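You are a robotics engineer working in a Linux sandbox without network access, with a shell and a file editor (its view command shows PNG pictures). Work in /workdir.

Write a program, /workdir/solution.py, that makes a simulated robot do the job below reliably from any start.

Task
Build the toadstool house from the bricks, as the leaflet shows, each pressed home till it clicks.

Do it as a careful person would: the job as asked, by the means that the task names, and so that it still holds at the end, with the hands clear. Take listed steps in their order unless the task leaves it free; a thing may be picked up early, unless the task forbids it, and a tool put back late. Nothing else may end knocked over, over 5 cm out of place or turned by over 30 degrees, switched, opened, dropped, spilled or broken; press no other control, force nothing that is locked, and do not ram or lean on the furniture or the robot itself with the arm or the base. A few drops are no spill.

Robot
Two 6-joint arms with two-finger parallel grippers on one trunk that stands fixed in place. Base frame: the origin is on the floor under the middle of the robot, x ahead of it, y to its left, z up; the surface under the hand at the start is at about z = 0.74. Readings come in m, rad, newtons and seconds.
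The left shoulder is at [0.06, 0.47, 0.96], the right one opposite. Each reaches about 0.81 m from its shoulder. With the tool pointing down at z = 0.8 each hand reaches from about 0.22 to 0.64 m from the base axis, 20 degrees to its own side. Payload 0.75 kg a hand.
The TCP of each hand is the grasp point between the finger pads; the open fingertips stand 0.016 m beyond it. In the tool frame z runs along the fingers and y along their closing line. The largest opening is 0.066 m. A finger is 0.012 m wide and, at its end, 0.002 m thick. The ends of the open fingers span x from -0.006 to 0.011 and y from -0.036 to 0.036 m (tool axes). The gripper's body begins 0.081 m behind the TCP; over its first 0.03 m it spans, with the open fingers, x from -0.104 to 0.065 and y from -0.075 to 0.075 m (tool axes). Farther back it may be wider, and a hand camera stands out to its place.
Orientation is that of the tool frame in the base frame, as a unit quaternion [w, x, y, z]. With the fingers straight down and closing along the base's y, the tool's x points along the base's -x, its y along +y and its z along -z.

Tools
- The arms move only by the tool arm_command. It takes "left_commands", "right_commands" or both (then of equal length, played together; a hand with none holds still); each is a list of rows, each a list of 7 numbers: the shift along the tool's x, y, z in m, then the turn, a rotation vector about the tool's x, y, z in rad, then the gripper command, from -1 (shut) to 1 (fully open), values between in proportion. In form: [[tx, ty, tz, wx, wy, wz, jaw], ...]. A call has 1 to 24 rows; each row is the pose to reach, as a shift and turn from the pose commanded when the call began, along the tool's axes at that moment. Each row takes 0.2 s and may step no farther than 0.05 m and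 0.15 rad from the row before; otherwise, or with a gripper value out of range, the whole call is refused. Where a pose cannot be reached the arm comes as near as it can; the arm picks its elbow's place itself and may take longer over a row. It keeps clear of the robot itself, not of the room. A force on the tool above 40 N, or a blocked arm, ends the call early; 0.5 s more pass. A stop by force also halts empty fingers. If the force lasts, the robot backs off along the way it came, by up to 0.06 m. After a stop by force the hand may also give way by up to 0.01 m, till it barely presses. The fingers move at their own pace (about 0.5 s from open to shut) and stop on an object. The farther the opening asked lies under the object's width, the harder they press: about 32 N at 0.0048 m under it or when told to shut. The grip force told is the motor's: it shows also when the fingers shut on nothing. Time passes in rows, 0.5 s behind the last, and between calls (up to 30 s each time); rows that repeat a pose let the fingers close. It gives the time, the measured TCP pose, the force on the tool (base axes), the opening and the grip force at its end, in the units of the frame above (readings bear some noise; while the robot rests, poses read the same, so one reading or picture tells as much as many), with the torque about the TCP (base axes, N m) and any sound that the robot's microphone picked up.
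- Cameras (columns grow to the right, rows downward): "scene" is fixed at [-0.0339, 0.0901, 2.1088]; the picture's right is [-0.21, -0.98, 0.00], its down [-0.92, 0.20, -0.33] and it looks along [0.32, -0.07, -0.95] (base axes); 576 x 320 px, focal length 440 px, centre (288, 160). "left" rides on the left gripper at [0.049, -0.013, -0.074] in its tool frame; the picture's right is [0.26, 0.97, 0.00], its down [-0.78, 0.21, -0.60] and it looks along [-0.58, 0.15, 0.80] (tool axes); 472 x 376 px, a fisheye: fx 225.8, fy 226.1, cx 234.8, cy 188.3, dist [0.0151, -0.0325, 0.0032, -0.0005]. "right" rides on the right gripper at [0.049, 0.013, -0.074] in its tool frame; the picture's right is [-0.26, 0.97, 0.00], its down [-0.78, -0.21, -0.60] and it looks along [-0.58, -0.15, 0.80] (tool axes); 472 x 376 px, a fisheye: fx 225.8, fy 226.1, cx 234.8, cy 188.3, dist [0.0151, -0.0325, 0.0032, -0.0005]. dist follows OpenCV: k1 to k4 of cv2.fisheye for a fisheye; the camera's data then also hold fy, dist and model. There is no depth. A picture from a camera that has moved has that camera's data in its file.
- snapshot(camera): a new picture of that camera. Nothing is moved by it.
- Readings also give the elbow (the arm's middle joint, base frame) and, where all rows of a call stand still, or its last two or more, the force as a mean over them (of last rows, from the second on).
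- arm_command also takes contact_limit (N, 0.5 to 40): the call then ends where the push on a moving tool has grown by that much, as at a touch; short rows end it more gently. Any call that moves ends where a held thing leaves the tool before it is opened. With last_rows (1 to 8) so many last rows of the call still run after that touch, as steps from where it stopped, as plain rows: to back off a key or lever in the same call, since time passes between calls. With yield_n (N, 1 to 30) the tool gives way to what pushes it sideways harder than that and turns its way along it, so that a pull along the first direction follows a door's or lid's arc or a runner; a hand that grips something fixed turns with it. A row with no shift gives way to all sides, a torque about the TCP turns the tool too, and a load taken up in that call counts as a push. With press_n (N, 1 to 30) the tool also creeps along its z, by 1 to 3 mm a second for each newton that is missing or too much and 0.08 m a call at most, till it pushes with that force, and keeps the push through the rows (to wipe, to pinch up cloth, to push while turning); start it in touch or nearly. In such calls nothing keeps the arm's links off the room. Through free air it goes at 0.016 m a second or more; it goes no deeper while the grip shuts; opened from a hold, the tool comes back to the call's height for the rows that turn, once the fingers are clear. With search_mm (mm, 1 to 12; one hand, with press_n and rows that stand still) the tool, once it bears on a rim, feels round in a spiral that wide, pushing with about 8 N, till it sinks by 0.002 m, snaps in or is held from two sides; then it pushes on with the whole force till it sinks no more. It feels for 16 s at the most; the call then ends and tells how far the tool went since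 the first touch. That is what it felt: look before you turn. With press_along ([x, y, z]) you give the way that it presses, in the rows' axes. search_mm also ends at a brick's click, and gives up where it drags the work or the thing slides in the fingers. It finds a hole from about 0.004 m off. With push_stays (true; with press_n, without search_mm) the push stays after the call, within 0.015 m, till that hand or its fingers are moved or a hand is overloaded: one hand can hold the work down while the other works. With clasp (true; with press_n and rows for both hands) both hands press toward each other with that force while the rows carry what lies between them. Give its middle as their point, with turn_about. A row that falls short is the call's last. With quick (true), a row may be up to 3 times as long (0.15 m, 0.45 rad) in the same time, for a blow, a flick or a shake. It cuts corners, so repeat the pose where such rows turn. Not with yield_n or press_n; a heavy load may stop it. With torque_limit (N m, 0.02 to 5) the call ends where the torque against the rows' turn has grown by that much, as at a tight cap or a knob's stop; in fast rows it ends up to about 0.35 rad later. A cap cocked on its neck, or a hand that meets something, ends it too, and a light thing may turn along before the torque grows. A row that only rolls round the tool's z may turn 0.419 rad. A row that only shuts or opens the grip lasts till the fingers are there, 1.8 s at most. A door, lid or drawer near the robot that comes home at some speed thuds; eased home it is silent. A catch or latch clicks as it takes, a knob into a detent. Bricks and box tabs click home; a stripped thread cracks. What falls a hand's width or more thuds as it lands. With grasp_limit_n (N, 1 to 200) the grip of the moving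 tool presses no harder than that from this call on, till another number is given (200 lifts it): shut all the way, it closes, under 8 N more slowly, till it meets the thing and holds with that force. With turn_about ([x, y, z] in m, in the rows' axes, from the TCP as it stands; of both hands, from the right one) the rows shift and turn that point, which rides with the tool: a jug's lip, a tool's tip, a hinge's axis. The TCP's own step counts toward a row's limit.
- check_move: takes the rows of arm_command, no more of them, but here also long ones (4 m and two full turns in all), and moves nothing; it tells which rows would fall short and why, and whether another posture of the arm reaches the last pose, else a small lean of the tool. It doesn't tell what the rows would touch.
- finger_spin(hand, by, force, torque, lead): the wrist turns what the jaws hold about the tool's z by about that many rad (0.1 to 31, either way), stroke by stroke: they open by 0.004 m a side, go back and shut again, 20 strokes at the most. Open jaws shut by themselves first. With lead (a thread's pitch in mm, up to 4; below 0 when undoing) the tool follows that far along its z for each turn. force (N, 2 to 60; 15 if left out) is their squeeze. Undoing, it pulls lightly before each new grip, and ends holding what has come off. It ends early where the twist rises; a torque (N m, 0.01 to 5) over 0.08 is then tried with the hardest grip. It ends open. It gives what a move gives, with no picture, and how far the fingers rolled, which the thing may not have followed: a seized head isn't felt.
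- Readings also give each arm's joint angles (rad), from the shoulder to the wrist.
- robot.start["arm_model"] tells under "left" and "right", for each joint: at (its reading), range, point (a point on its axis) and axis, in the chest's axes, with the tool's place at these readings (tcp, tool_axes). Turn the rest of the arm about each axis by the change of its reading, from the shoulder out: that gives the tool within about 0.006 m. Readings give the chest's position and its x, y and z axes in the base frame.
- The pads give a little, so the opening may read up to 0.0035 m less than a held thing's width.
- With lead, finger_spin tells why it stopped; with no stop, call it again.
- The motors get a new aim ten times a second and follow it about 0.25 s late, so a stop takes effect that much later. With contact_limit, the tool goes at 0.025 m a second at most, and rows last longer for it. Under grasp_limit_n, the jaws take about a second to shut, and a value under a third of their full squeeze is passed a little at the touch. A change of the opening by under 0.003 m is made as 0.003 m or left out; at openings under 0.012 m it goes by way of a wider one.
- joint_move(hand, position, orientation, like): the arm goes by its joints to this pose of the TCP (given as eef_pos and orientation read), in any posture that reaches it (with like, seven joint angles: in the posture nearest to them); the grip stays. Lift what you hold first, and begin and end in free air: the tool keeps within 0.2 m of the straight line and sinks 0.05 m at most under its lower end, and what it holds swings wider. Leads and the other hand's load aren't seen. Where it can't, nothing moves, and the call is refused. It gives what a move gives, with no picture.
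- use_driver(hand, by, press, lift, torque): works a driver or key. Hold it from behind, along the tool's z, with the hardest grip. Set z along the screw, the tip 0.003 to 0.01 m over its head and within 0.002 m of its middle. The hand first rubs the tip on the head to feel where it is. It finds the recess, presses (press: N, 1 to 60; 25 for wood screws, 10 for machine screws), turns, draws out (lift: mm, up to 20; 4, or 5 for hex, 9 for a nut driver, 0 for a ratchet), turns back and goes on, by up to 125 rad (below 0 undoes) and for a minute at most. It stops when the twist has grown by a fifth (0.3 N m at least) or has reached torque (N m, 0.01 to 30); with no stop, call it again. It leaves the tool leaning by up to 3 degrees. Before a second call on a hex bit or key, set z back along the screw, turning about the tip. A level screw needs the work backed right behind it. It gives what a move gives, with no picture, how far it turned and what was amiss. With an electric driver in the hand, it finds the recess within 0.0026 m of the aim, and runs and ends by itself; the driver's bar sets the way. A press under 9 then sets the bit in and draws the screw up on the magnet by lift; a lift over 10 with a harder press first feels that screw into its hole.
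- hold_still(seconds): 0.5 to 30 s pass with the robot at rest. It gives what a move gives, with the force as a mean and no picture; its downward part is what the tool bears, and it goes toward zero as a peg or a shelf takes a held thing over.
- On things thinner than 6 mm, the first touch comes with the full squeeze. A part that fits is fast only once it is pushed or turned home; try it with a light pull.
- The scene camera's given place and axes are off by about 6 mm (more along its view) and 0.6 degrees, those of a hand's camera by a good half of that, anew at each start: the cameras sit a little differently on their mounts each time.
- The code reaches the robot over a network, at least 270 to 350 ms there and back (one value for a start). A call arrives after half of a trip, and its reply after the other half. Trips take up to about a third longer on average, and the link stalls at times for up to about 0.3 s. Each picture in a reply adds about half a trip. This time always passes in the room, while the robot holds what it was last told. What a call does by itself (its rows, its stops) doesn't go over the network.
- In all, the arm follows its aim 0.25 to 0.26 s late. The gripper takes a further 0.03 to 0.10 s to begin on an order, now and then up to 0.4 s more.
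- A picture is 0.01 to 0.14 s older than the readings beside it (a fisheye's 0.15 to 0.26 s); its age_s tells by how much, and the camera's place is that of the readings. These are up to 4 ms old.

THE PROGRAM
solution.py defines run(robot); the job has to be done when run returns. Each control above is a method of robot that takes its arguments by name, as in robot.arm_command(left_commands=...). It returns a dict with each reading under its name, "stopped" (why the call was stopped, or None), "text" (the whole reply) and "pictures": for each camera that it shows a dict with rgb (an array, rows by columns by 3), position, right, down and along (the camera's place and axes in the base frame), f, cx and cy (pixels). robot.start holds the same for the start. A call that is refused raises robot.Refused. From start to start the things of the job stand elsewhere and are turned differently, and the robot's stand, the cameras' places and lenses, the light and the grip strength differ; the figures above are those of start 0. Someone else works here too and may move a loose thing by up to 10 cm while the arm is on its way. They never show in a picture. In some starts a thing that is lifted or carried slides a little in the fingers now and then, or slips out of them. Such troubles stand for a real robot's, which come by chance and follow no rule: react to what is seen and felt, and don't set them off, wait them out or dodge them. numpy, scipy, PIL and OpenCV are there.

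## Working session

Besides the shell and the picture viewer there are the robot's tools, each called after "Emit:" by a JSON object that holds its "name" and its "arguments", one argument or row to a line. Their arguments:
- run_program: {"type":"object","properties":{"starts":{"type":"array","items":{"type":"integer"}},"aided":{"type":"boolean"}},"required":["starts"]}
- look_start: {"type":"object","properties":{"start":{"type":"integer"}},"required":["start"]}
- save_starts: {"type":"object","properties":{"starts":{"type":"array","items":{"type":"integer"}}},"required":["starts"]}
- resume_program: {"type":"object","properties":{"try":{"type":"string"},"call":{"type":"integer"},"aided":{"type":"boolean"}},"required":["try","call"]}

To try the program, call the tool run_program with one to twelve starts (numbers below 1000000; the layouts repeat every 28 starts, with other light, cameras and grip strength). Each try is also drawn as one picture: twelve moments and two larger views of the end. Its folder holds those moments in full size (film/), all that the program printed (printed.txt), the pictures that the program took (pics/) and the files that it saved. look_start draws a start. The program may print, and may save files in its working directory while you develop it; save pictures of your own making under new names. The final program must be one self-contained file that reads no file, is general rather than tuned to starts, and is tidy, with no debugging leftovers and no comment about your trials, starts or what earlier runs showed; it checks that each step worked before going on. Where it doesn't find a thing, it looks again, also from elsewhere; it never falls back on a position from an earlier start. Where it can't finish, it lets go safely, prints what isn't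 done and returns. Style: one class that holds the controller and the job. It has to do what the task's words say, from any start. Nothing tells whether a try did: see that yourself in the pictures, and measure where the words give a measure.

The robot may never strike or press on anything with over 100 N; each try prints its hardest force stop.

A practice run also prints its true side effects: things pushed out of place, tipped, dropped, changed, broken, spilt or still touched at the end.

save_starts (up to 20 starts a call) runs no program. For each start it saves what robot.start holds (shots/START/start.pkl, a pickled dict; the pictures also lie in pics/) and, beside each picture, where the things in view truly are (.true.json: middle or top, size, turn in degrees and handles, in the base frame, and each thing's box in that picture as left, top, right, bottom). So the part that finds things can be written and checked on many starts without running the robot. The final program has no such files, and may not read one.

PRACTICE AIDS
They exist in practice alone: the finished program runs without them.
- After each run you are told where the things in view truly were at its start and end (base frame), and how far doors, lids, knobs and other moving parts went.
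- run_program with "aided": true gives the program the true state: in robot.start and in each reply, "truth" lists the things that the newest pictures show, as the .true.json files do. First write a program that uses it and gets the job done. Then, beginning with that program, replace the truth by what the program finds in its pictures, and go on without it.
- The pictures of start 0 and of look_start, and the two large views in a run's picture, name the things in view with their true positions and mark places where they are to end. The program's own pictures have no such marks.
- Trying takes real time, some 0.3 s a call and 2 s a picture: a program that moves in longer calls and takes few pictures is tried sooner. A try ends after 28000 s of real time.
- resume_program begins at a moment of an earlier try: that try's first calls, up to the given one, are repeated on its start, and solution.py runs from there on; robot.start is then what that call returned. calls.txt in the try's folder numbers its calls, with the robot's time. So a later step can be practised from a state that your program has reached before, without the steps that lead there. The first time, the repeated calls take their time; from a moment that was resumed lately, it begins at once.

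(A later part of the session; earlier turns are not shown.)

```bash
cd /workdir; python3 -c "
from PIL import Image
im=Image.open('runs/003_start14/pics/000_scene.png'); im.resize((1728,960),Image.LANCZOS).save('/tmp/a.png')
im=Image.open('shots/14/pics/000_scene.png'); im.resize((1728,960),Image.LANCZOS).save('/tmp/b.png')
"; ls -R runs
```

```text
runs:
003_start14

runs/003_start14:
pics

runs/003_start14/pics:
000_left.json
000_left.png
000_right.json
000_right.png
000_scene.json
000_scene.png
```

View /tmp/a.png

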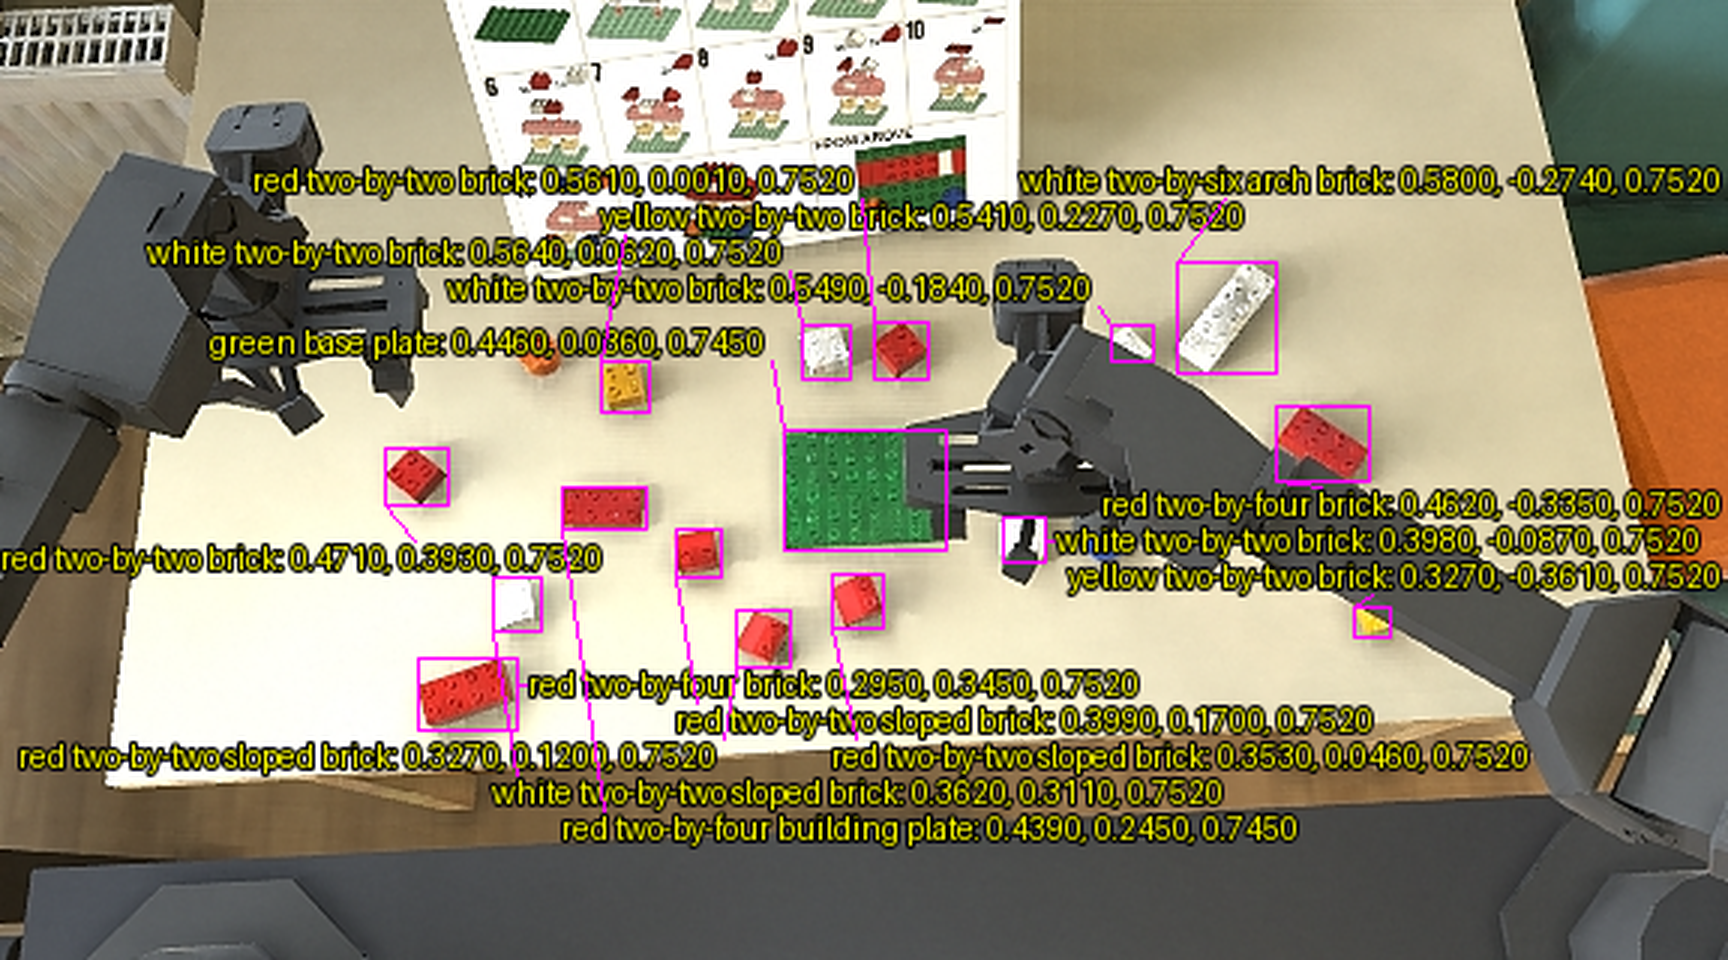

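```bash
cd /workdir; mkdir -p dev; cat > /tmp/a.py <<'E'
import pickle,numpy as np
d=pickle.load(open('shots/0/start.pkl','rb'))
p=d['pictures']['scene']
def ray(u,v): 
    r=p['along']+p['right']*(u-p['cx'])/p['f']+p['down']*(v-p['cy'])/p['f']; return r
for u,v in [(520,291),(889,291)]:
    r=ray(u/3,v/3); print(p['position']+r*(0.742-p['position'][2])/r[2])
for z in [0.9,0.95,1.0]:
  for u,v in [(476,36),(892,36)]:
    r=ray(u/3,v/3); print(p['position']+r*(z-p['position'][2])/r[2])
E
python3 /tmp/a.py
```

```text
[0.73854294 0.32643615 0.742     ]
[ 0.64700671 -0.08935121  0.742     ]
[0.96966677 0.30522809 0.9       ]
[ 0.87149228 -0.14071239  0.9       ]
[0.9281559  0.29632967 0.95      ]
[ 0.83404224 -0.13116522  0.95      ]
[0.88664503 0.28743126 1.        ]
[ 0.79659219 -0.12161805  1.        ]
```

```bash
cd /workdir; cat > solution.py <<'E'
import numpy as np, cv2, pickle, time
from scipy.spatial.transform import Rotation as Ro
def q2R(q): return Ro.from_quat([q[1],q[2],q[3],q[0]]).as_matrix()
def R2q(R):
    q=Ro.from_matrix(R).as_quat(); return [float(q[3]),float(q[0]),float(q[1]),float(q[2])]
def run(robot):
    print([a for a in dir(robot) if not a.startswith('_')])
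    s=robot.start
    p=s['pictures']['left']
    R=q2R(s['left_orientation']); t=np.array(s['left_eef_pos'])
    Rc=R.T@np.stack([p['right'],p['down'],p['along']],1); tc=R.T@(p['position']-t)
    print(Rc,tc)
    bl=np.array([0.7385,0.3264,0.742]); br=np.array([0.647,-0.0894,0.742]); tl=np.array([0.8866,0.2874,1.0])
    ex=br-bl; ey=tl-bl
    n=np.cross(ex,ey); n/=np.linalg.norm(n); print(n)
    k=0
    for v in [0.75,0.45,0.17]:
      for u in [0.12,0.37,0.63,0.88]:
        c=bl+u*ex+v*ey
        along=-n; right=-ex/np.linalg.norm(ex); down=np.cross(along,right)
        Rw=np.stack([right,down,along],1)
        Rt=Rw@Rc.T
        cam=c+n*0.15+down*0.03
        tt=cam-Rt@tc
        try:
            r=robot.joint_move(hand='left',position=tt.tolist(),orientation=R2q(Rt))
        except robot.Refused as e:
            print('ref',u,v,e); continue
        if k==0: print(r['text']); print(r.keys())
        r=robot.snapshot(camera='left')
        if k==0: print(r['text']); print(r.keys())
        k+=1
E
```

```text
(no output)
```

Emit:
{"name": "run_program", "arguments": {
  "starts": [0]
}}

```text
start 0: the program ran to its end; ended at 4 s after 12 calls; force stops 0; side effects: none; picture: runs/004_start0/film.png
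truly, at the start (base frame, m): green base plate middle [0.45, 0.014, 0.745], turned -88.0 degrees; white two-by-two brick middle [0.516, -0.12, 0.752], turned 61.0 degrees; white two-by-two brick middle [0.301, -0.157, 0.752], turned 113.0 degrees; yellow two-by-two brick middle [0.295, -0.282, 0.752], turned 61.0 degrees; yellow two-by-two brick middle [0.587, 0.064, 0.752], turned -63.0 degrees; white two-by-six arch brick middle [0.407, -0.416, 0.752], turned -120.0 degrees; red two-by-four brick middle [0.335, 0.002, 0.752], turned 12.0 degrees; red two-by-four brick middle [0.52, -0.314, 0.752], turned 89.0 degrees; white two-by-two brick middle [0.532, 0.015, 0.752], turned -176.0 degrees; red two-by-two brick middle [0.475, 0.175, 0.752], turned 73.0 degrees; red two-by-two sloped brick middle [0.416, 0.422, 0.752], turned 8.0 degrees; red two-by-two sloped brick middle [0.379, -0.217, 0.752], turned 18.0 degrees; red two-by-two brick middle [0.343, 0.07, 0.752], turned -44.0 degrees; red two-by-two sloped brick middle [0.619, -0.247, 0.752], turned -17.0 degrees; white two-by-two sloped brick middle [0.579, 0.179, 0.752], turned -78.0 degrees; red two-by-four building plate middle [0.381, 0.168, 0.745], turned -147.0 degrees
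truly, at the end (base frame, m): green base plate middle [0.45, 0.014, 0.745], turned -88.0 degrees; white two-by-two brick middle [0.516, -0.12, 0.752], turned 61.0 degrees; white two-by-two brick middle [0.301, -0.157, 0.752], turned 113.0 degrees; yellow two-by-two brick middle [0.295, -0.282, 0.752], turned 61.0 degrees; yellow two-by-two brick middle [0.587, 0.064, 0.752], turned -63.0 degrees; white two-by-six arch brick middle [0.407, -0.416, 0.752], turned -120.0 degrees; red two-by-four brick middle [0.335, 0.002, 0.752], turned 12.0 degrees; red two-by-four brick middle [0.52, -0.314, 0.752], turned 89.0 degrees; white two-by-two brick middle [0.532, 0.015, 0.752], turned -176.0 degrees; red two-by-two brick middle [0.475, 0.175, 0.752], turned 73.0 degrees; red two-by-two sloped brick middle [0.416, 0.422, 0.752], turned 8.0 degrees; red two-by-two sloped brick middle [0.379, -0.217, 0.752], turned 18.0 degrees; red two-by-two brick middle [0.343, 0.07, 0.752], turned -44.0 degrees; red two-by-two sloped brick middle [0.619, -0.247, 0.752], turned -17.0 degrees; white two-by-two sloped brick middle [0.579, 0.179, 0.752], turned -78.0 degrees; red two-by-four building plate middle [0.381, 0.168, 0.745], turned -147.0 degrees
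['Refused', 'start']
[[ 0.2564595  -0.7745662  -0.5782499 ]
 [ 0.96650204  0.20691921  0.15151884]
 [ 0.00226626 -0.59781384  0.80173726]] [ 0.0481554  -0.01345413 -0.07330903]
[-0.84000008  0.1848485   0.51012831]
ref 0.12 0.75 it found no way there; nothing moved
ref 0.37 0.75 it found no way there; nothing moved
ref 0.63 0.75 it found no way there; nothing moved
ref 0.88 0.75 it found no way there; nothing moved
ref 0.12 0.45 it found no way there; nothing moved
ref 0.37 0.45 it found no way there; nothing moved
ref 0.63 0.45 it found no way there; nothing moved
ref 0.88 0.45 it found no way there; nothing moved
ref 0.12 0.17 it found no way there; nothing moved
ref 0.37 0.17 it found no way there; nothing moved
ref 0.63 0.17 it found no way there; nothing moved
ref 0.88 0.17 it found no way there; nothing moved
```

```bash
cd /workdir; cat > /tmp/a.py <<'E'
import pickle,numpy as np
from scipy.spatial.transform import Rotation as Ro
np.set_printoptions(precision=4,suppress=True)
for s in [0,1,2]:
  d=pickle.load(open(f'shots/{s}/start.pkl','rb'))
  for h in ['left','right']:
    m=d['arm_model'][h]
    at=np.array(m['at']); P=np.array(m['point']); A=np.array(m['axis'])
    # bring to zero
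    pts=P.copy(); ax=A.copy(); tcp=np.array(m['tcp']); T=np.array(m['tool_axes'])
    for i in range(7):
        if i==2: continue
        R=Ro.from_rotvec(ax[i]/np.linalg.norm(ax[i])*(-at[i])).as_matrix()
        for j in range(i+1,7):
            pts[j]=pts[i]+R@(pts[j]-pts[i]); ax[j]=R@ax[j]
        tcp=pts[i]+R@(tcp-pts[i]); T=T@R.T
    print(h,'\n',np.c_[pts,ax],tcp,'\n',T)
  if s==0: continue
  break
E
python3 /tmp/a.py
```

```text
left 
 [[ 0.06    0.47   -0.048   0.      0.     -1.    ]
 [ 0.06    0.47   -0.     -0.      1.      0.    ]
 [ 0.06    0.47   -0.      0.      0.      0.    ]
 [ 0.1195  0.47    0.3    -0.      1.     -0.    ]
 [ 0.1196  0.4701  0.5    -0.0001 -0.     -1.    ]
 [ 0.1196  0.4701  0.6    -0.      1.     -0.    ]
 [ 0.1196  0.47    0.7047 -0.0001  0.0001 -1.    ]] [0.1195 0.47   0.7997] 
 [[ 1.     -0.0009  0.0007]
 [ 0.0009  1.      0.    ]
 [-0.0007 -0.0001  1.    ]]
right 
 [[ 0.06   -0.47   -0.0481  0.      0.      1.    ]
 [ 0.06   -0.47    0.      0.0001  1.      0.    ]
 [ 0.06   -0.47    0.      0.      0.      0.    ]
 [ 0.1196 -0.4699  0.3     0.0001  1.      0.    ]
 [ 0.1196 -0.47    0.4999  0.0001 -0.      1.    ]
 [ 0.1196 -0.47    0.6     0.      1.     -0.    ]
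 [ 0.1195 -0.47    0.7047  0.0002  0.      1.    ]] [ 0.1195 -0.4701  0.7997] 
 [[ 1.      0.0007  0.0006]
 [-0.0007  1.     -0.    ]
 [-0.0006  0.      1.    ]]
left 
 [[ 0.06    0.47   -0.0481  0.      0.     -1.    ]
 [ 0.06    0.47    0.     -0.      1.      0.    ]
 [ 0.06    0.47    0.      0.      0.      0.    ]
 [ 0.1196  0.47    0.3    -0.      1.     -0.    ]
 [ 0.1195  0.47    0.4999  0.      0.0001 -1.    ]
 [ 0.1195  0.47    0.6    -0.0001  1.      0.    ]
 [ 0.1196  0.47    0.7047 -0.0001  0.0001 -1.    ]] [0.1195 0.4699 0.7997] 
 [[ 1.     -0.0007  0.0007]
 [ 0.0007  1.      0.0001]
 [-0.0007 -0.0001  1.    ]]
right 
 [[ 0.06   -0.47   -0.048   0.      0.      1.    ]
 [ 0.06   -0.47    0.     -0.      1.      0.    ]
 [ 0.06   -0.47    0.      0.      0.      0.    ]
 [ 0.1195 -0.47    0.3    -0.      1.      0.    ]
 [ 0.1195 -0.47    0.5001 -0.      0.      1.    ]
 [ 0.1195 -0.47    0.6    -0.      1.     -0.    ]
 [ 0.1195 -0.4699  0.7047  0.      0.      1.    ]] [ 0.1194 -0.47    0.7998] 
 [[ 1.      0.0008  0.0008]
 [-0.0007  1.     -0.    ]
 [-0.0008  0.      1.    ]]
```

```bash
cd /workdir; cat > dev/kin.py <<'E'
import numpy as np
from scipy.spatial.transform import Rotation as Ro
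def q2R(q): return Ro.from_quat([q[1],q[2],q[3],q[0]]).as_matrix()
def R2q(R):
    q=Ro.from_matrix(R).as_quat(); return [float(q[3]),float(q[0]),float(q[1]),float(q[2])]
def Rz(a): c,s=np.cos(a),np.sin(a); return np.array([[c,-s,0],[s,c,0],[0,0,1.]])
def Ry(a): c,s=np.cos(a),np.sin(a); return np.array([[c,0,s],[0,1,0],[-s,0,c]])
def Rx(a): c,s=np.cos(a),np.sin(a); return np.array([[1,0,0],[0,c,-s],[0,s,c]])
SH={'left':np.array([0.06,0.47,0.96]),'right':np.array([0.06,-0.47,0.96])}
SG={'left':-1,'right':1}
L1=np.hypot(0.0595,0.3); A1=np.arctan2(0.0595,0.3); L2=0.3; L3=0.1997
def fk(h,q):
    s=SG[h]; R=Rz(s*q[0])@Ry(q[1]); p=SH[h]+R@[0.0595,0,0.3]; R=R@Ry(q[3]); p=p+R@[0,0,L2]
    R=R@Rz(s*q[4])@Ry(q[5])@Rz(s*q[6]); return p+R@[0,0,L3],R
def ik(h,p,R,flip=False):
    s=SG[h]; w=p-R[:,2]*L3-SH[h]; d=np.linalg.norm(w)
    if d>L1+L2-1e-4: return None
    az=np.arctan2(w[1],w[0]); r=np.hypot(w[0],w[1])
    b=np.arccos((d*d-L1*L1-L2*L2)/(2*L1*L2))
    q2=np.arctan2(r,w[2])-np.arctan2(L2*np.sin(b),L1+L2*np.cos(b))-A1; q4=b+A1
    M=(Rz(az)@Ry(q2+q4)).T@R
    q6=np.arccos(np.clip(M[2,2],-1,1)); q5=np.arctan2(M[1,2],M[0,2]); q7=np.arctan2(M[2,1],-M[2,0])
    if flip:
        q6=-q6; q5-=np.pi*np.sign(q5); q7-=np.pi*np.sign(q7)
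    return np.array([s*az,q2,0,q4,s*q5,q6,s*q7])
LO=np.array([-3.05,-1.815,0,0.035,-3.05,-1.83,-3.05]); HI=np.array([3.05,1.2217,0,3.1,3.05,2.199,3.05])
def ok(q,m=0.03): return q is not None and all((q[i]>LO[i]+m and q[i]<HI[i]-m) for i in (0,1,3,4,5,6))
E
cat > /tmp/a.py <<'E'
import sys; sys.path.insert(0,'dev')
from kin import *
import pickle
np.set_printoptions(precision=4,suppress=True)
d=pickle.load(open('shots/0/start.pkl','rb'))
for h in SH:
    p,R=fk(h,d[h+'_joint angles']); print(p,d[h+'_eef_pos'],ik(h,np.array(d[h+'_eef_pos']),q2R(d[h+'_orientation'])),d[h+'_joint angles'])
D=np.diag([-1.,1,-1])
for z in [0.745,0.76,0.8,0.86,0.9,0.95,1.0]:
    r=max(r for r in np.arange(0.2,0.7,0.002) if ok(ik('left',SH['left']*[1,1,0]+[r,0,z],D),0.0))
    print(z,r,ik('left',SH['left']*[1,1,0]+[r,0,z],D))
for t in [10,20,30,40,50,60]:
    R=Ry(-np.radians(t))@D
    r=max(r for r in np.arange(0.2,0.9,0.002) if ok(ik('left',SH['left']*[1,1,0]+[r,0,0.752],R),0.0))
    print(t,r,ik('left',SH['left']*[1,1,0]+[r,0,0.752],R))
import json
allr=[]
for s in range(28):
    th=json.load(open(f'shots/{s}/pics/000_scene.true.json'))['things']
    r=[min(np.hypot(t['centre'][0]-0.06,t['centre'][1]-y) for y in (0.47,-0.47)) for t in th]
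    print(s,'plate %.3f'%r[0],np.round(sorted(r[1:])[::-1][:6],3),np.round(min(r),3), th[0]['name'], len(th))
E
python3 /tmp/a.py
```

```text
[0.4465 0.278  0.9819] [0.4469, 0.2776, 0.9816] [ 0.4615  0.2766  0.      1.4653 -0.      1.4131  0.4595] [0.461, 0.274, 0.0, 1.468, 0.0, 1.412, 0.459]
[ 0.3457 -0.0772  0.9935] [0.3454, -0.077, 0.993] [ 0.9429  0.469   0.      1.1285 -0.0006  1.5584  0.9429] [0.942, 0.469, 0.0, 1.127, 0.0, 1.56, 0.942]
0.745 0.5940000000000003 [-0.      1.2063  0.      0.5886 -0.      1.3467 -0.    ]
0.76 0.5980000000000003 [-0.      1.216   0.      0.518  -0.      1.4076 -0.    ]
0.8 0.6020000000000003 [-0.      1.2185  0.      0.3789 -0.      1.5442 -0.    ]
0.86 0.5960000000000003 [-0.      1.1381  0.      0.3394 -0.      1.664  -0.    ]
0.9 0.5880000000000003 [-0.      1.0726  0.      0.3354 -0.      1.7336 -0.    ]
0.95 0.5740000000000003 [-0.      0.9907  0.      0.3273 -0.      1.8236 -0.    ]
1.0 0.5560000000000003 [-0.      0.9331  0.      0.2662 -0.      1.9423 -0.    ]
10 0.6300000000000003 [-0.      1.2102  0.      0.5672 -0.      1.1897 -0.    ]
20 0.6620000000000004 [-0.      1.2135  0.      0.5911 -0.      0.9879 -0.    ]
30 0.6900000000000004 [-0.      1.2161  0.      0.6366 -0.      0.7653 -0.    ]
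40 0.7120000000000004 [-0.      1.2163  0.      0.7062 -0.      0.5209 -0.    ]
50 0.7260000000000004 [-0.      1.2147  0.      0.7987 -0.      0.2556 -0.    ]Traceback (most recent call last):
  File "/tmp/a.py", line 14, in <module>
    r=max(r for r in np.arange(0.2,0.9,0.002) if ok(ik('left',SH['left']*[1,1,0]+[r,0,0.752],R),0.0))
ValueError: max() iterable argument is empty
```

```bash
cd /workdir; sed -i 's/\[10,20,30,40,50,60\]/[]/' /tmp/a.py; python3 /tmp/a.py | tail -28
cat > solution.py <<'E'
import sys
E
cat dev/kin.py > solution.py; cat >> solution.py <<'E'
def run(robot):
    s=robot.start
    p=s['pictures']['left']
    R=q2R(s['left_orientation']); t=np.array(s['left_eef_pos'])
    Rc=R.T@np.stack([p['right'],p['down'],p['along']],1); tc=R.T@(p['position']-t)
    bl=np.array([0.7385,0.3264,0.742]); br=np.array([0.647,-0.0894,0.742]); tl=np.array([0.8866,0.2874,1.0])
    ex=br-bl; ey=tl-bl
    n=np.cross(ex,ey); n/=np.linalg.norm(n); print(n)
    k=0
    rng=np.random.default_rng(0)
    for h,us in (('left',[0.12,0.37,0.6]),('right',[0.85])):
     p=s['pictures'][h]
     R=q2R(s[h+'_orientation']); t=np.array(s[h+'_eef_pos'])
     Rc=R.T@np.stack([p['right'],p['down'],p['along']],1); tc=R.T@(p['position']-t)
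     for u in us:
      for v in [0.75,0.45,0.17]:
        c=bl+u*ex+v*ey
        best=None
        for i in range(4000):
            d=n+rng.normal(size=3)*0.3; d/=np.linalg.norm(d)
            dist=rng.uniform(0.11,0.3)
            along=-d; down=np.array([0,0,-1.])+rng.normal(size=3)*0.3; down-=along*(down@along); down/=np.linalg.norm(down); right=np.cross(down,along)
            Rw=np.stack([right,down,along],1)@Rx(-0.25)
            Rt=Rw@Rc.T; tt=c+d*dist-Rt@tc
            if (tt-bl)@n<0.06 or tt[2]<0.83: continue
            q=ik(h,tt,Rt)
            if not ok(q,0.1): 
                q=ik(h,tt,Rt,True)
                if not ok(q,0.1): continue
            sc=dist/(d@n)**1.5
            if best is None or sc<best[0]: best=(sc,tt,Rt,q)
        if best is None: print('none',u,v); continue
        sc,tt,Rt,q=best
        print(h,u,v,sc,tt,q)
        try:
            r=robot.joint_move(hand=h,position=tt.tolist(),orientation=R2q(Rt),like=q.tolist())
        except robot.Refused as e:
            print('ref',u,v,e); continue
        if k==0: print(r['text']); print(r.keys())
        r=robot.snapshot(camera=h)
        if k==0: print(r['text']); print(r.keys())
        k+=1
     robot.joint_move(hand=h,position=[0.4,0.4*(1 if h=='left' else -1),1.0],orientation=[0,0,1,0])
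E
```

```text
0 plate 0.600 [0.665 0.656 0.602 0.595 0.575 0.543] 0.301 green base plate 16
1 plate 0.509 [0.731 0.602 0.581 0.565 0.551 0.514] 0.318 green base plate 16
2 plate 0.590 [0.709 0.638 0.575 0.542 0.509 0.505] 0.261 green base plate 16
3 plate 0.634 [0.556 0.504 0.5   0.492 0.49  0.483] 0.319 green base plate 16
4 plate 0.603 [0.677 0.65  0.56  0.504 0.502 0.497] 0.318 green base plate 16
5 plate 0.545 [0.689 0.669 0.602 0.5   0.499 0.48 ] 0.277 green base plate 16
6 plate 0.658 [0.63  0.592 0.576 0.572 0.541 0.533] 0.304 green base plate 16
7 plate 0.571 [0.709 0.674 0.66  0.606 0.576 0.535] 0.312 green base plate 16
8 plate 0.531 [0.659 0.593 0.57  0.544 0.541 0.532] 0.243 green base plate 16
9 plate 0.572 [0.647 0.612 0.576 0.564 0.535 0.52 ] 0.379 green base plate 16
10 plate 0.498 [0.661 0.64  0.561 0.521 0.504 0.485] 0.316 green base plate 16
11 plate 0.634 [0.57  0.553 0.553 0.532 0.508 0.484] 0.324 green base plate 16
12 plate 0.647 [0.683 0.606 0.601 0.592 0.59  0.529] 0.356 green base plate 16
13 plate 0.642 [0.623 0.576 0.543 0.539 0.529 0.504] 0.337 green base plate 16
14 plate 0.581 [0.686 0.648 0.566 0.556 0.539 0.515] 0.266 green base plate 16
15 plate 0.627 [0.612 0.582 0.555 0.527 0.492 0.491] 0.292 green base plate 16
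16 plate 0.437 [0.652 0.586 0.573 0.573 0.534 0.5  ] 0.255 green base plate 16
17 plate 0.639 [0.637 0.532 0.524 0.516 0.495 0.473] 0.264 green base plate 16
18 plate 0.659 [0.701 0.662 0.657 0.621 0.62  0.576] 0.35 green base plate 16
19 plate 0.559 [0.658 0.624 0.613 0.569 0.565 0.545] 0.387 green base plate 16
20 plate 0.386 [0.639 0.599 0.599 0.592 0.59  0.565] 0.218 green base plate 16
21 plate 0.668 [0.663 0.609 0.608 0.548 0.542 0.511] 0.328 green base plate 16
22 plate 0.630 [0.67  0.601 0.542 0.523 0.511 0.493] 0.335 green base plate 16
23 plate 0.608 [0.582 0.559 0.549 0.52  0.503 0.487] 0.285 green base plate 16
24 plate 0.662 [0.732 0.691 0.688 0.687 0.597 0.579] 0.428 green base plate 16
25 plate 0.614 [0.624 0.565 0.556 0.533 0.517 0.49 ] 0.288 green base plate 16
26 plate 0.547 [0.682 0.663 0.607 0.546 0.545 0.518] 0.294 green base plate 16
27 plate 0.526 [0.533 0.504 0.499 0.473 0.465 0.46 ] 0.261 green base plate 16
```

Emit:
{"name": "run_program", "arguments": {
  "starts": [0]
}}

```text
start 0: the program ran to its end; ended at 53 s after 26 calls; force stops 0; side effects: none; picture: runs/005_start0/film.png
truly, at the start (base frame, m): green base plate middle [0.45, 0.014, 0.745], turned -88.0 degrees; white two-by-two brick middle [0.516, -0.12, 0.752], turned 61.0 degrees; white two-by-two brick middle [0.301, -0.157, 0.752], turned 113.0 degrees; yellow two-by-two brick middle [0.295, -0.282, 0.752], turned 61.0 degrees; yellow two-by-two brick middle [0.587, 0.064, 0.752], turned -63.0 degrees; white two-by-six arch brick middle [0.407, -0.416, 0.752], turned -120.0 degrees; red two-by-four brick middle [0.335, 0.002, 0.752], turned 12.0 degrees; red two-by-four brick middle [0.52, -0.314, 0.752], turned 89.0 degrees; white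 two-by-two brick middle [0.532, 0.015, 0.752], turned -176.0 degrees; red two-by-two brick middle [0.475, 0.175, 0.752], turned 73.0 degrees; red two-by-two sloped brick middle [0.416, 0.422, 0.752], turned 8.0 degrees; red two-by-two sloped brick middle [0.379, -0.217, 0.752], turned 18.0 degrees; red two-by-two brick middle [0.343, 0.07, 0.752], turned -44.0 degrees; red two-by-two sloped brick middle [0.619, -0.247, 0.752], turned -17.0 degrees; white two-by-two sloped brick middle [0.579, 0.179, 0.752], turned -78.0 degrees; red two-by-four building plate middle [0.381, 0.168, 0.745], turned -147.0 degrees
truly, at the end (base frame, m): green base plate middle [0.45, 0.014, 0.745], turned -88.0 degrees; white two-by-two brick middle [0.516, -0.12, 0.752], turned 61.0 degrees; white two-by-two brick middle [0.301, -0.157, 0.752], turned 113.0 degrees; yellow two-by-two brick middle [0.295, -0.282, 0.752], turned 61.0 degrees; yellow two-by-two brick middle [0.587, 0.064, 0.752], turned -63.0 degrees; white two-by-six arch brick middle [0.407, -0.416, 0.752], turned -120.0 degrees; red two-by-four brick middle [0.335, 0.002, 0.752], turned 12.0 degrees; red two-by-four brick middle [0.52, -0.314, 0.752], turned 89.0 degrees; white two-by-two brick middle [0.532, 0.015, 0.752], turned -176.0 degrees; red two-by-two brick middle [0.475, 0.175, 0.752], turned 73.0 degrees; red two-by-two sloped brick middle [0.416, 0.422, 0.752], turned 8.0 degrees; red two-by-two sloped brick middle [0.379, -0.217, 0.752], turned 18.0 degrees; red two-by-two brick middle [0.343, 0.07, 0.752], turned -44.0 degrees; red two-by-two sloped brick middle [0.619, -0.247, 0.752], turned -17.0 degrees; white two-by-two sloped brick middle [0.579, 0.179, 0.752], turned -78.0 degrees; red two-by-four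 building plate middle [0.381, 0.168, 0.745], turned -147.0 degrees
_wrist_force: [1.8, 2.8, 1.4]
right_moment: [-0.18, 0.04, -0.01]
right_gripper_width: 0.066
right_finger_force: 0.1
right_joint angles: [0.942, 0.469, 0.0, 1.129, 0.002, 1.559, 0.942]
right_elbow: [0.171, -0.3167, 1.2008]
chest position: [-0.0, -0.0001, 0.96]
chest axes: [[1.0, 0.0, 0.0], [0.0, 1.0, 0.0], [0.0, 0.0, 1.0]]
dict_keys(['stopped', 'text', 'time_s', 'left_eef_pos', 'left_orientation', 'left_wrist_force', 'left_moment', 'left_gripper_width', 'left_finger_force', 'left_joint angles', 'left_elbow', 'right_eef_pos', 'right_orientation', 'right_wrist_force', 'right_moment', 'right_gripper_width', 'right_finger_force', 'right_joint angles', 'right_elbow', 'chest position', 'chest axes', 'pictures'])
taken
dict_keys(['stopped', 'text', 'taken', 'pictures'])
left 0.12 0.45 0.1472520988995674 [0.73708204 0.26880269 0.8794498 ] [ 0.33067015  0.88484269  0.          1.29948309 -2.7285108   0.37707003
 -0.49703946]
left 0.12 0.17 0.17554998225205212 [0.68926654 0.25484818 0.83265182] [ 0.53550793  0.97226801  0.          1.13007056 -1.38356137  0.76614335
 -0.83828341]
left 0.37 0.75 0.14812871933716568 [0.75531526 0.15123908 0.95397193] [ 0.52826196  1.03524308  0.          0.7689436  -1.62834678  0.3862627
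 -1.57479958]
left 0.37 0.45 0.14776199357721578 [0.71309445 0.16999346 0.87667864] [ 0.49281176  0.95127566  0.          1.21652971 -2.59614244  0.4456066
 -0.65550617]
left 0.37 0.17 0.17249174279775828 [0.67502474 0.16392927 0.8302034 ] [ 0.62265317  0.98956959  0.          1.06365257 -1.27335188  0.61409555
 -1.36545576]
left 0.6 0.75 0.1505381633508416 [0.7338828  0.06833808 0.95149223] [ 0.59186787  1.11905116  0.          0.6447178  -1.78207727  0.21969082
 -1.87148504]
left 0.6 0.45 0.14794979974375383 [0.69740317 0.07924026 0.88246688] [ 0.59567289  1.01516919  0.          0.96680212 -1.96747652  0.18610351
 -1.77815691]
left 0.6 0.17 0.1722779041358444 [0.65991091 0.08809849 0.83161122] [ 0.59544121  0.97103518  0.          1.04619328 -0.48257366  0.22042037
  2.73967772]
right 0.85 0.75 0.16307252281097115 [ 0.70693059 -0.06400505  0.96934073] [ 0.66856754  1.08233693  0.          0.50767926  2.27430993 -0.57205342
  0.06403899]
right 0.85 0.45 0.1621832934102625 [ 0.66162892 -0.05586825  0.87347349] [ 0.74177251  1.08485519  0.          1.00966783 -2.13848819  0.64444
 -1.38366737]
right 0.85 0.17 0.17890608865678814 [ 0.61861558 -0.03459857  0.83823591] [ 0.80135658  1.03311643  0.          0.94131896 -1.15034776  0.56985828
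 -2.83558018]
```

```bash
cd /workdir; ls runs/005_start0 runs/005_start0/pics; cat runs/005_start0/calls.txt | head -8; python3 -c "
from PIL import Image
import glob
fs=sorted(f for f in glob.glob('runs/005_start0/pics/*.png') if '000_' not in f)
W=Image.new('RGB',(472*4,376*3))
for i,f in enumerate(fs): W.paste(Image.open(f),((i//3)*472,(i%3)*376))
W.save('/tmp/a.png')
"
```

```text
runs/005_start0:
calls.txt
film
film.png
pics
printed.txt
solution.py

runs/005_start0/pics:
000_left.json
000_left.png
000_right.json
000_right.png
000_scene.json
000_scene.png
002_left.json
002_left.png
005_left.json
005_left.png
007_left.json
007_left.png
010_left.json
010_left.png
012_left.json
012_left.png
015_left.json
015_left.png
017_left.json
017_left.png
019_left.json
019_left.png
022_left.json
022_left.png
026_right.json
026_right.png
029_right.json
029_right.png
031_right.json
031_right.png
1 4.1 s joint_move
2 4.3 s snapshot
3 11.7 s joint_move
4 12.0 s snapshot
5 14.9 s joint_move
6 15.3 s snapshot
7 17.3 s joint_move
8 17.6 s snapshot
```

View /tmp/a.png

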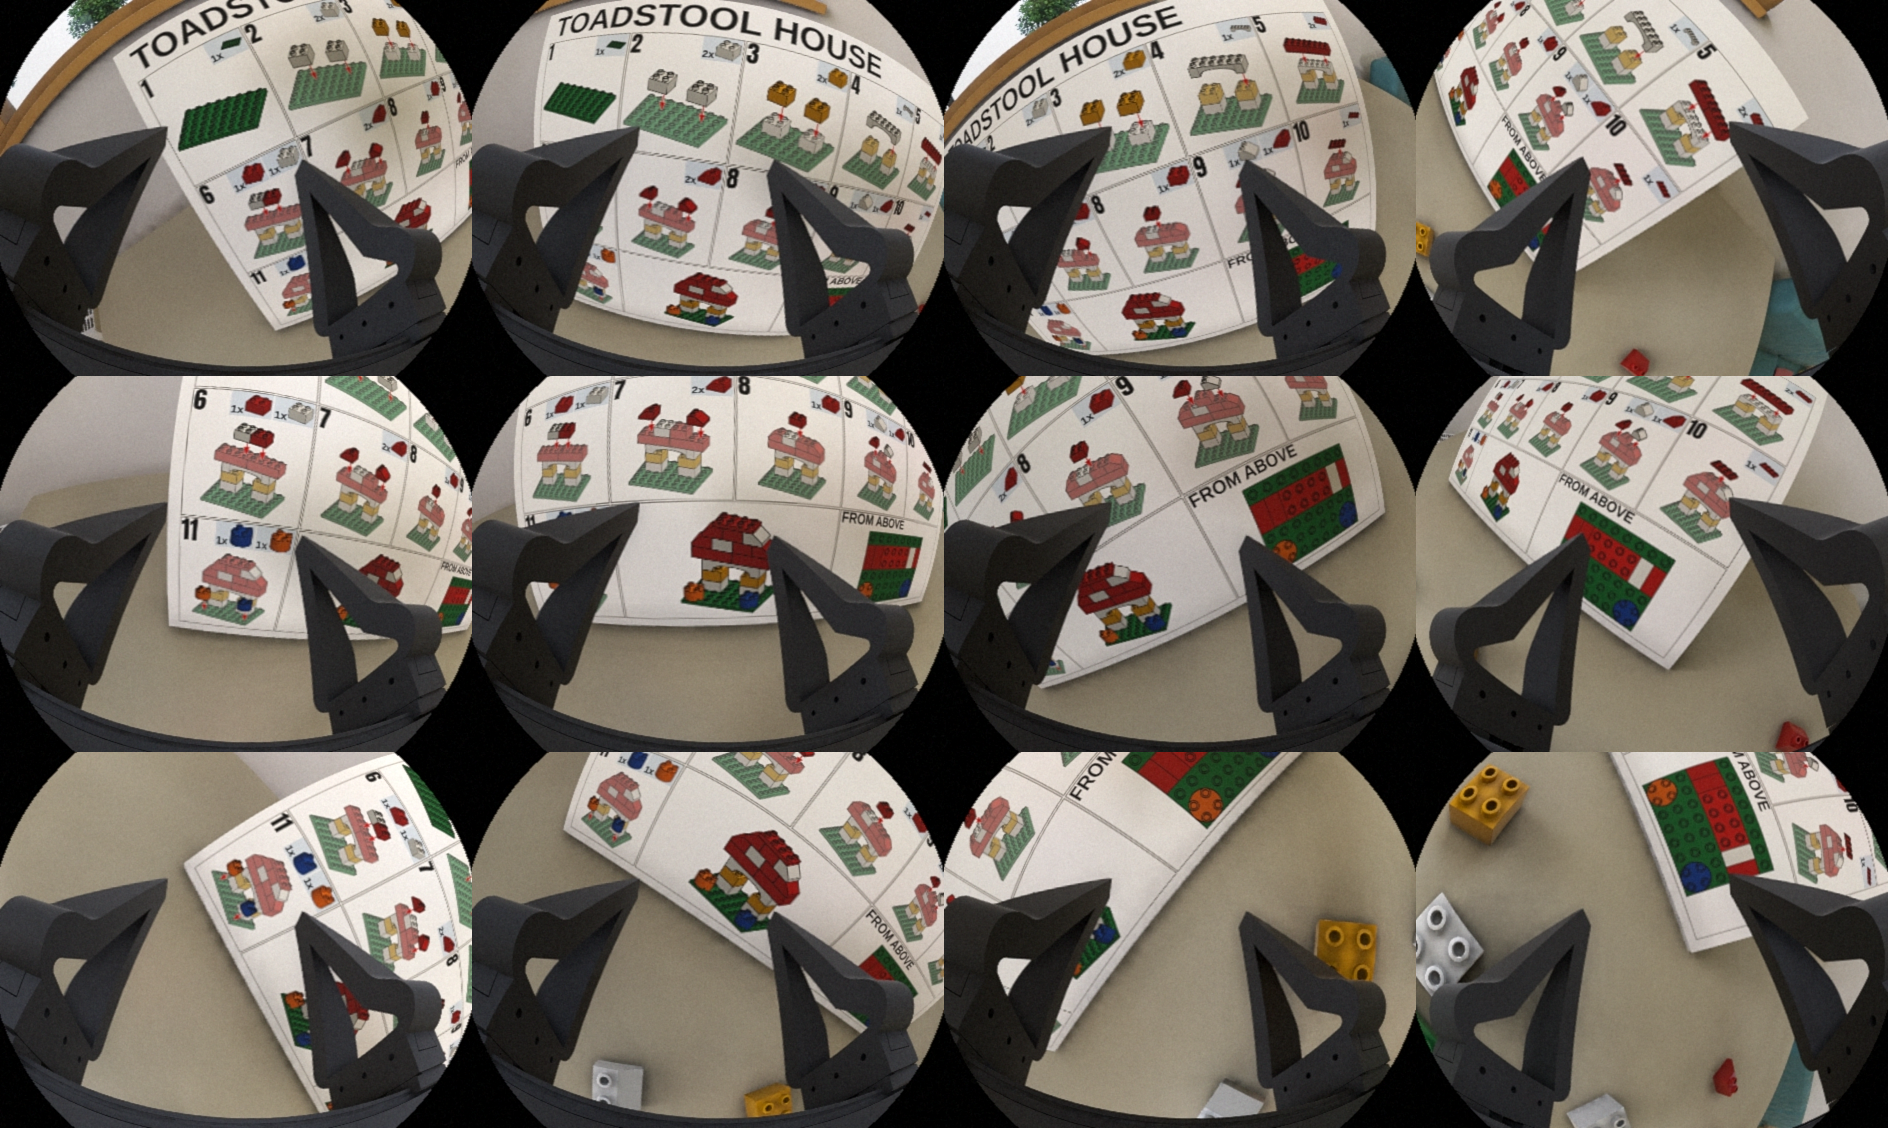

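```bash
cd /workdir; cat > dev/cam.py <<'E'
import numpy as np, json, cv2
def load(f):
    p=json.load(open(f.replace('.png','.json')))
    for k in ('position','right','down','along','dist'):
        if k in p: p[k]=np.array(p[k])
    p['rgb']=cv2.imread(f)[:,:,::-1].copy(); return p
def proj(p,X):
    R=np.stack([p['right'],p['down'],p['along']],1); c=(X-p['position'])@R
    if 'dist' in p:
        r=np.hypot(c[...,0],c[...,1])+1e-12; th=np.arctan2(r,c[...,2]); k=p['dist']; t2=th*th
        d=th*(1+t2*(k[0]+t2*(k[1]+t2*(k[2]+t2*k[3]))))/r
        return np.stack([p['cx']+p['f']*d*c[...,0],p['cy']+p['fy']*d*c[...,1]],-1)
    return np.stack([p['cx']+p['f']*c[...,0]/c[...,2],p['cy']+p['f']*c[...,1]/c[...,2]],-1)
E
cat > /tmp/a.py <<'E'
import sys; sys.path.insert(0,'dev')
from cam import *
import glob
fs=sorted(f for f in glob.glob('runs/005_start0/pics/*.png') if '000_' not in f)
bl=np.array([0.7385,0.3264,0.742]); br=np.array([0.647,-0.0894,0.742]); tl=np.array([0.8866,0.2874,1.0])
def crop(i,u0,u1,v0,v1,s=2400):
    U,V=np.meshgrid(np.arange(u0,u1,1/s),np.arange(v1,v0,-1/(s*0.705)))
    X=bl+U[...,None]*(br-bl)+V[...,None]*(tl-bl)
    p=load(fs[i]); uv=proj(p,X).astype(np.float32)
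    im=cv2.remap(p['rgb'],uv[...,0],uv[...,1],cv2.INTER_CUBIC)[:,:,::-1]
    return np.clip(255*(im/220.)**0.8,0,255).astype(np.uint8)
cv2.imwrite('/tmp/a.png',np.vstack([crop(3,0.0,0.7,0.55,0.98),crop(6,0.3,1.0,0.55,0.98)]))
cv2.imwrite('/tmp/b.png',np.vstack([crop(1,0.0,0.7,0.0,0.65)]))
cv2.imwrite('/tmp/c.png',np.vstack([crop(4,0.1,0.8,0.0,0.65)]))
cv2.imwrite('/tmp/d.png',np.vstack([crop(10,0.5,1.05,0.0,0.65)]))
cv2.imwrite('/tmp/e.png',np.vstack([crop(7,0.3,1.0,0.0,0.65)]))
E
python3 /tmp/a.py
```

```text
(no output)
```

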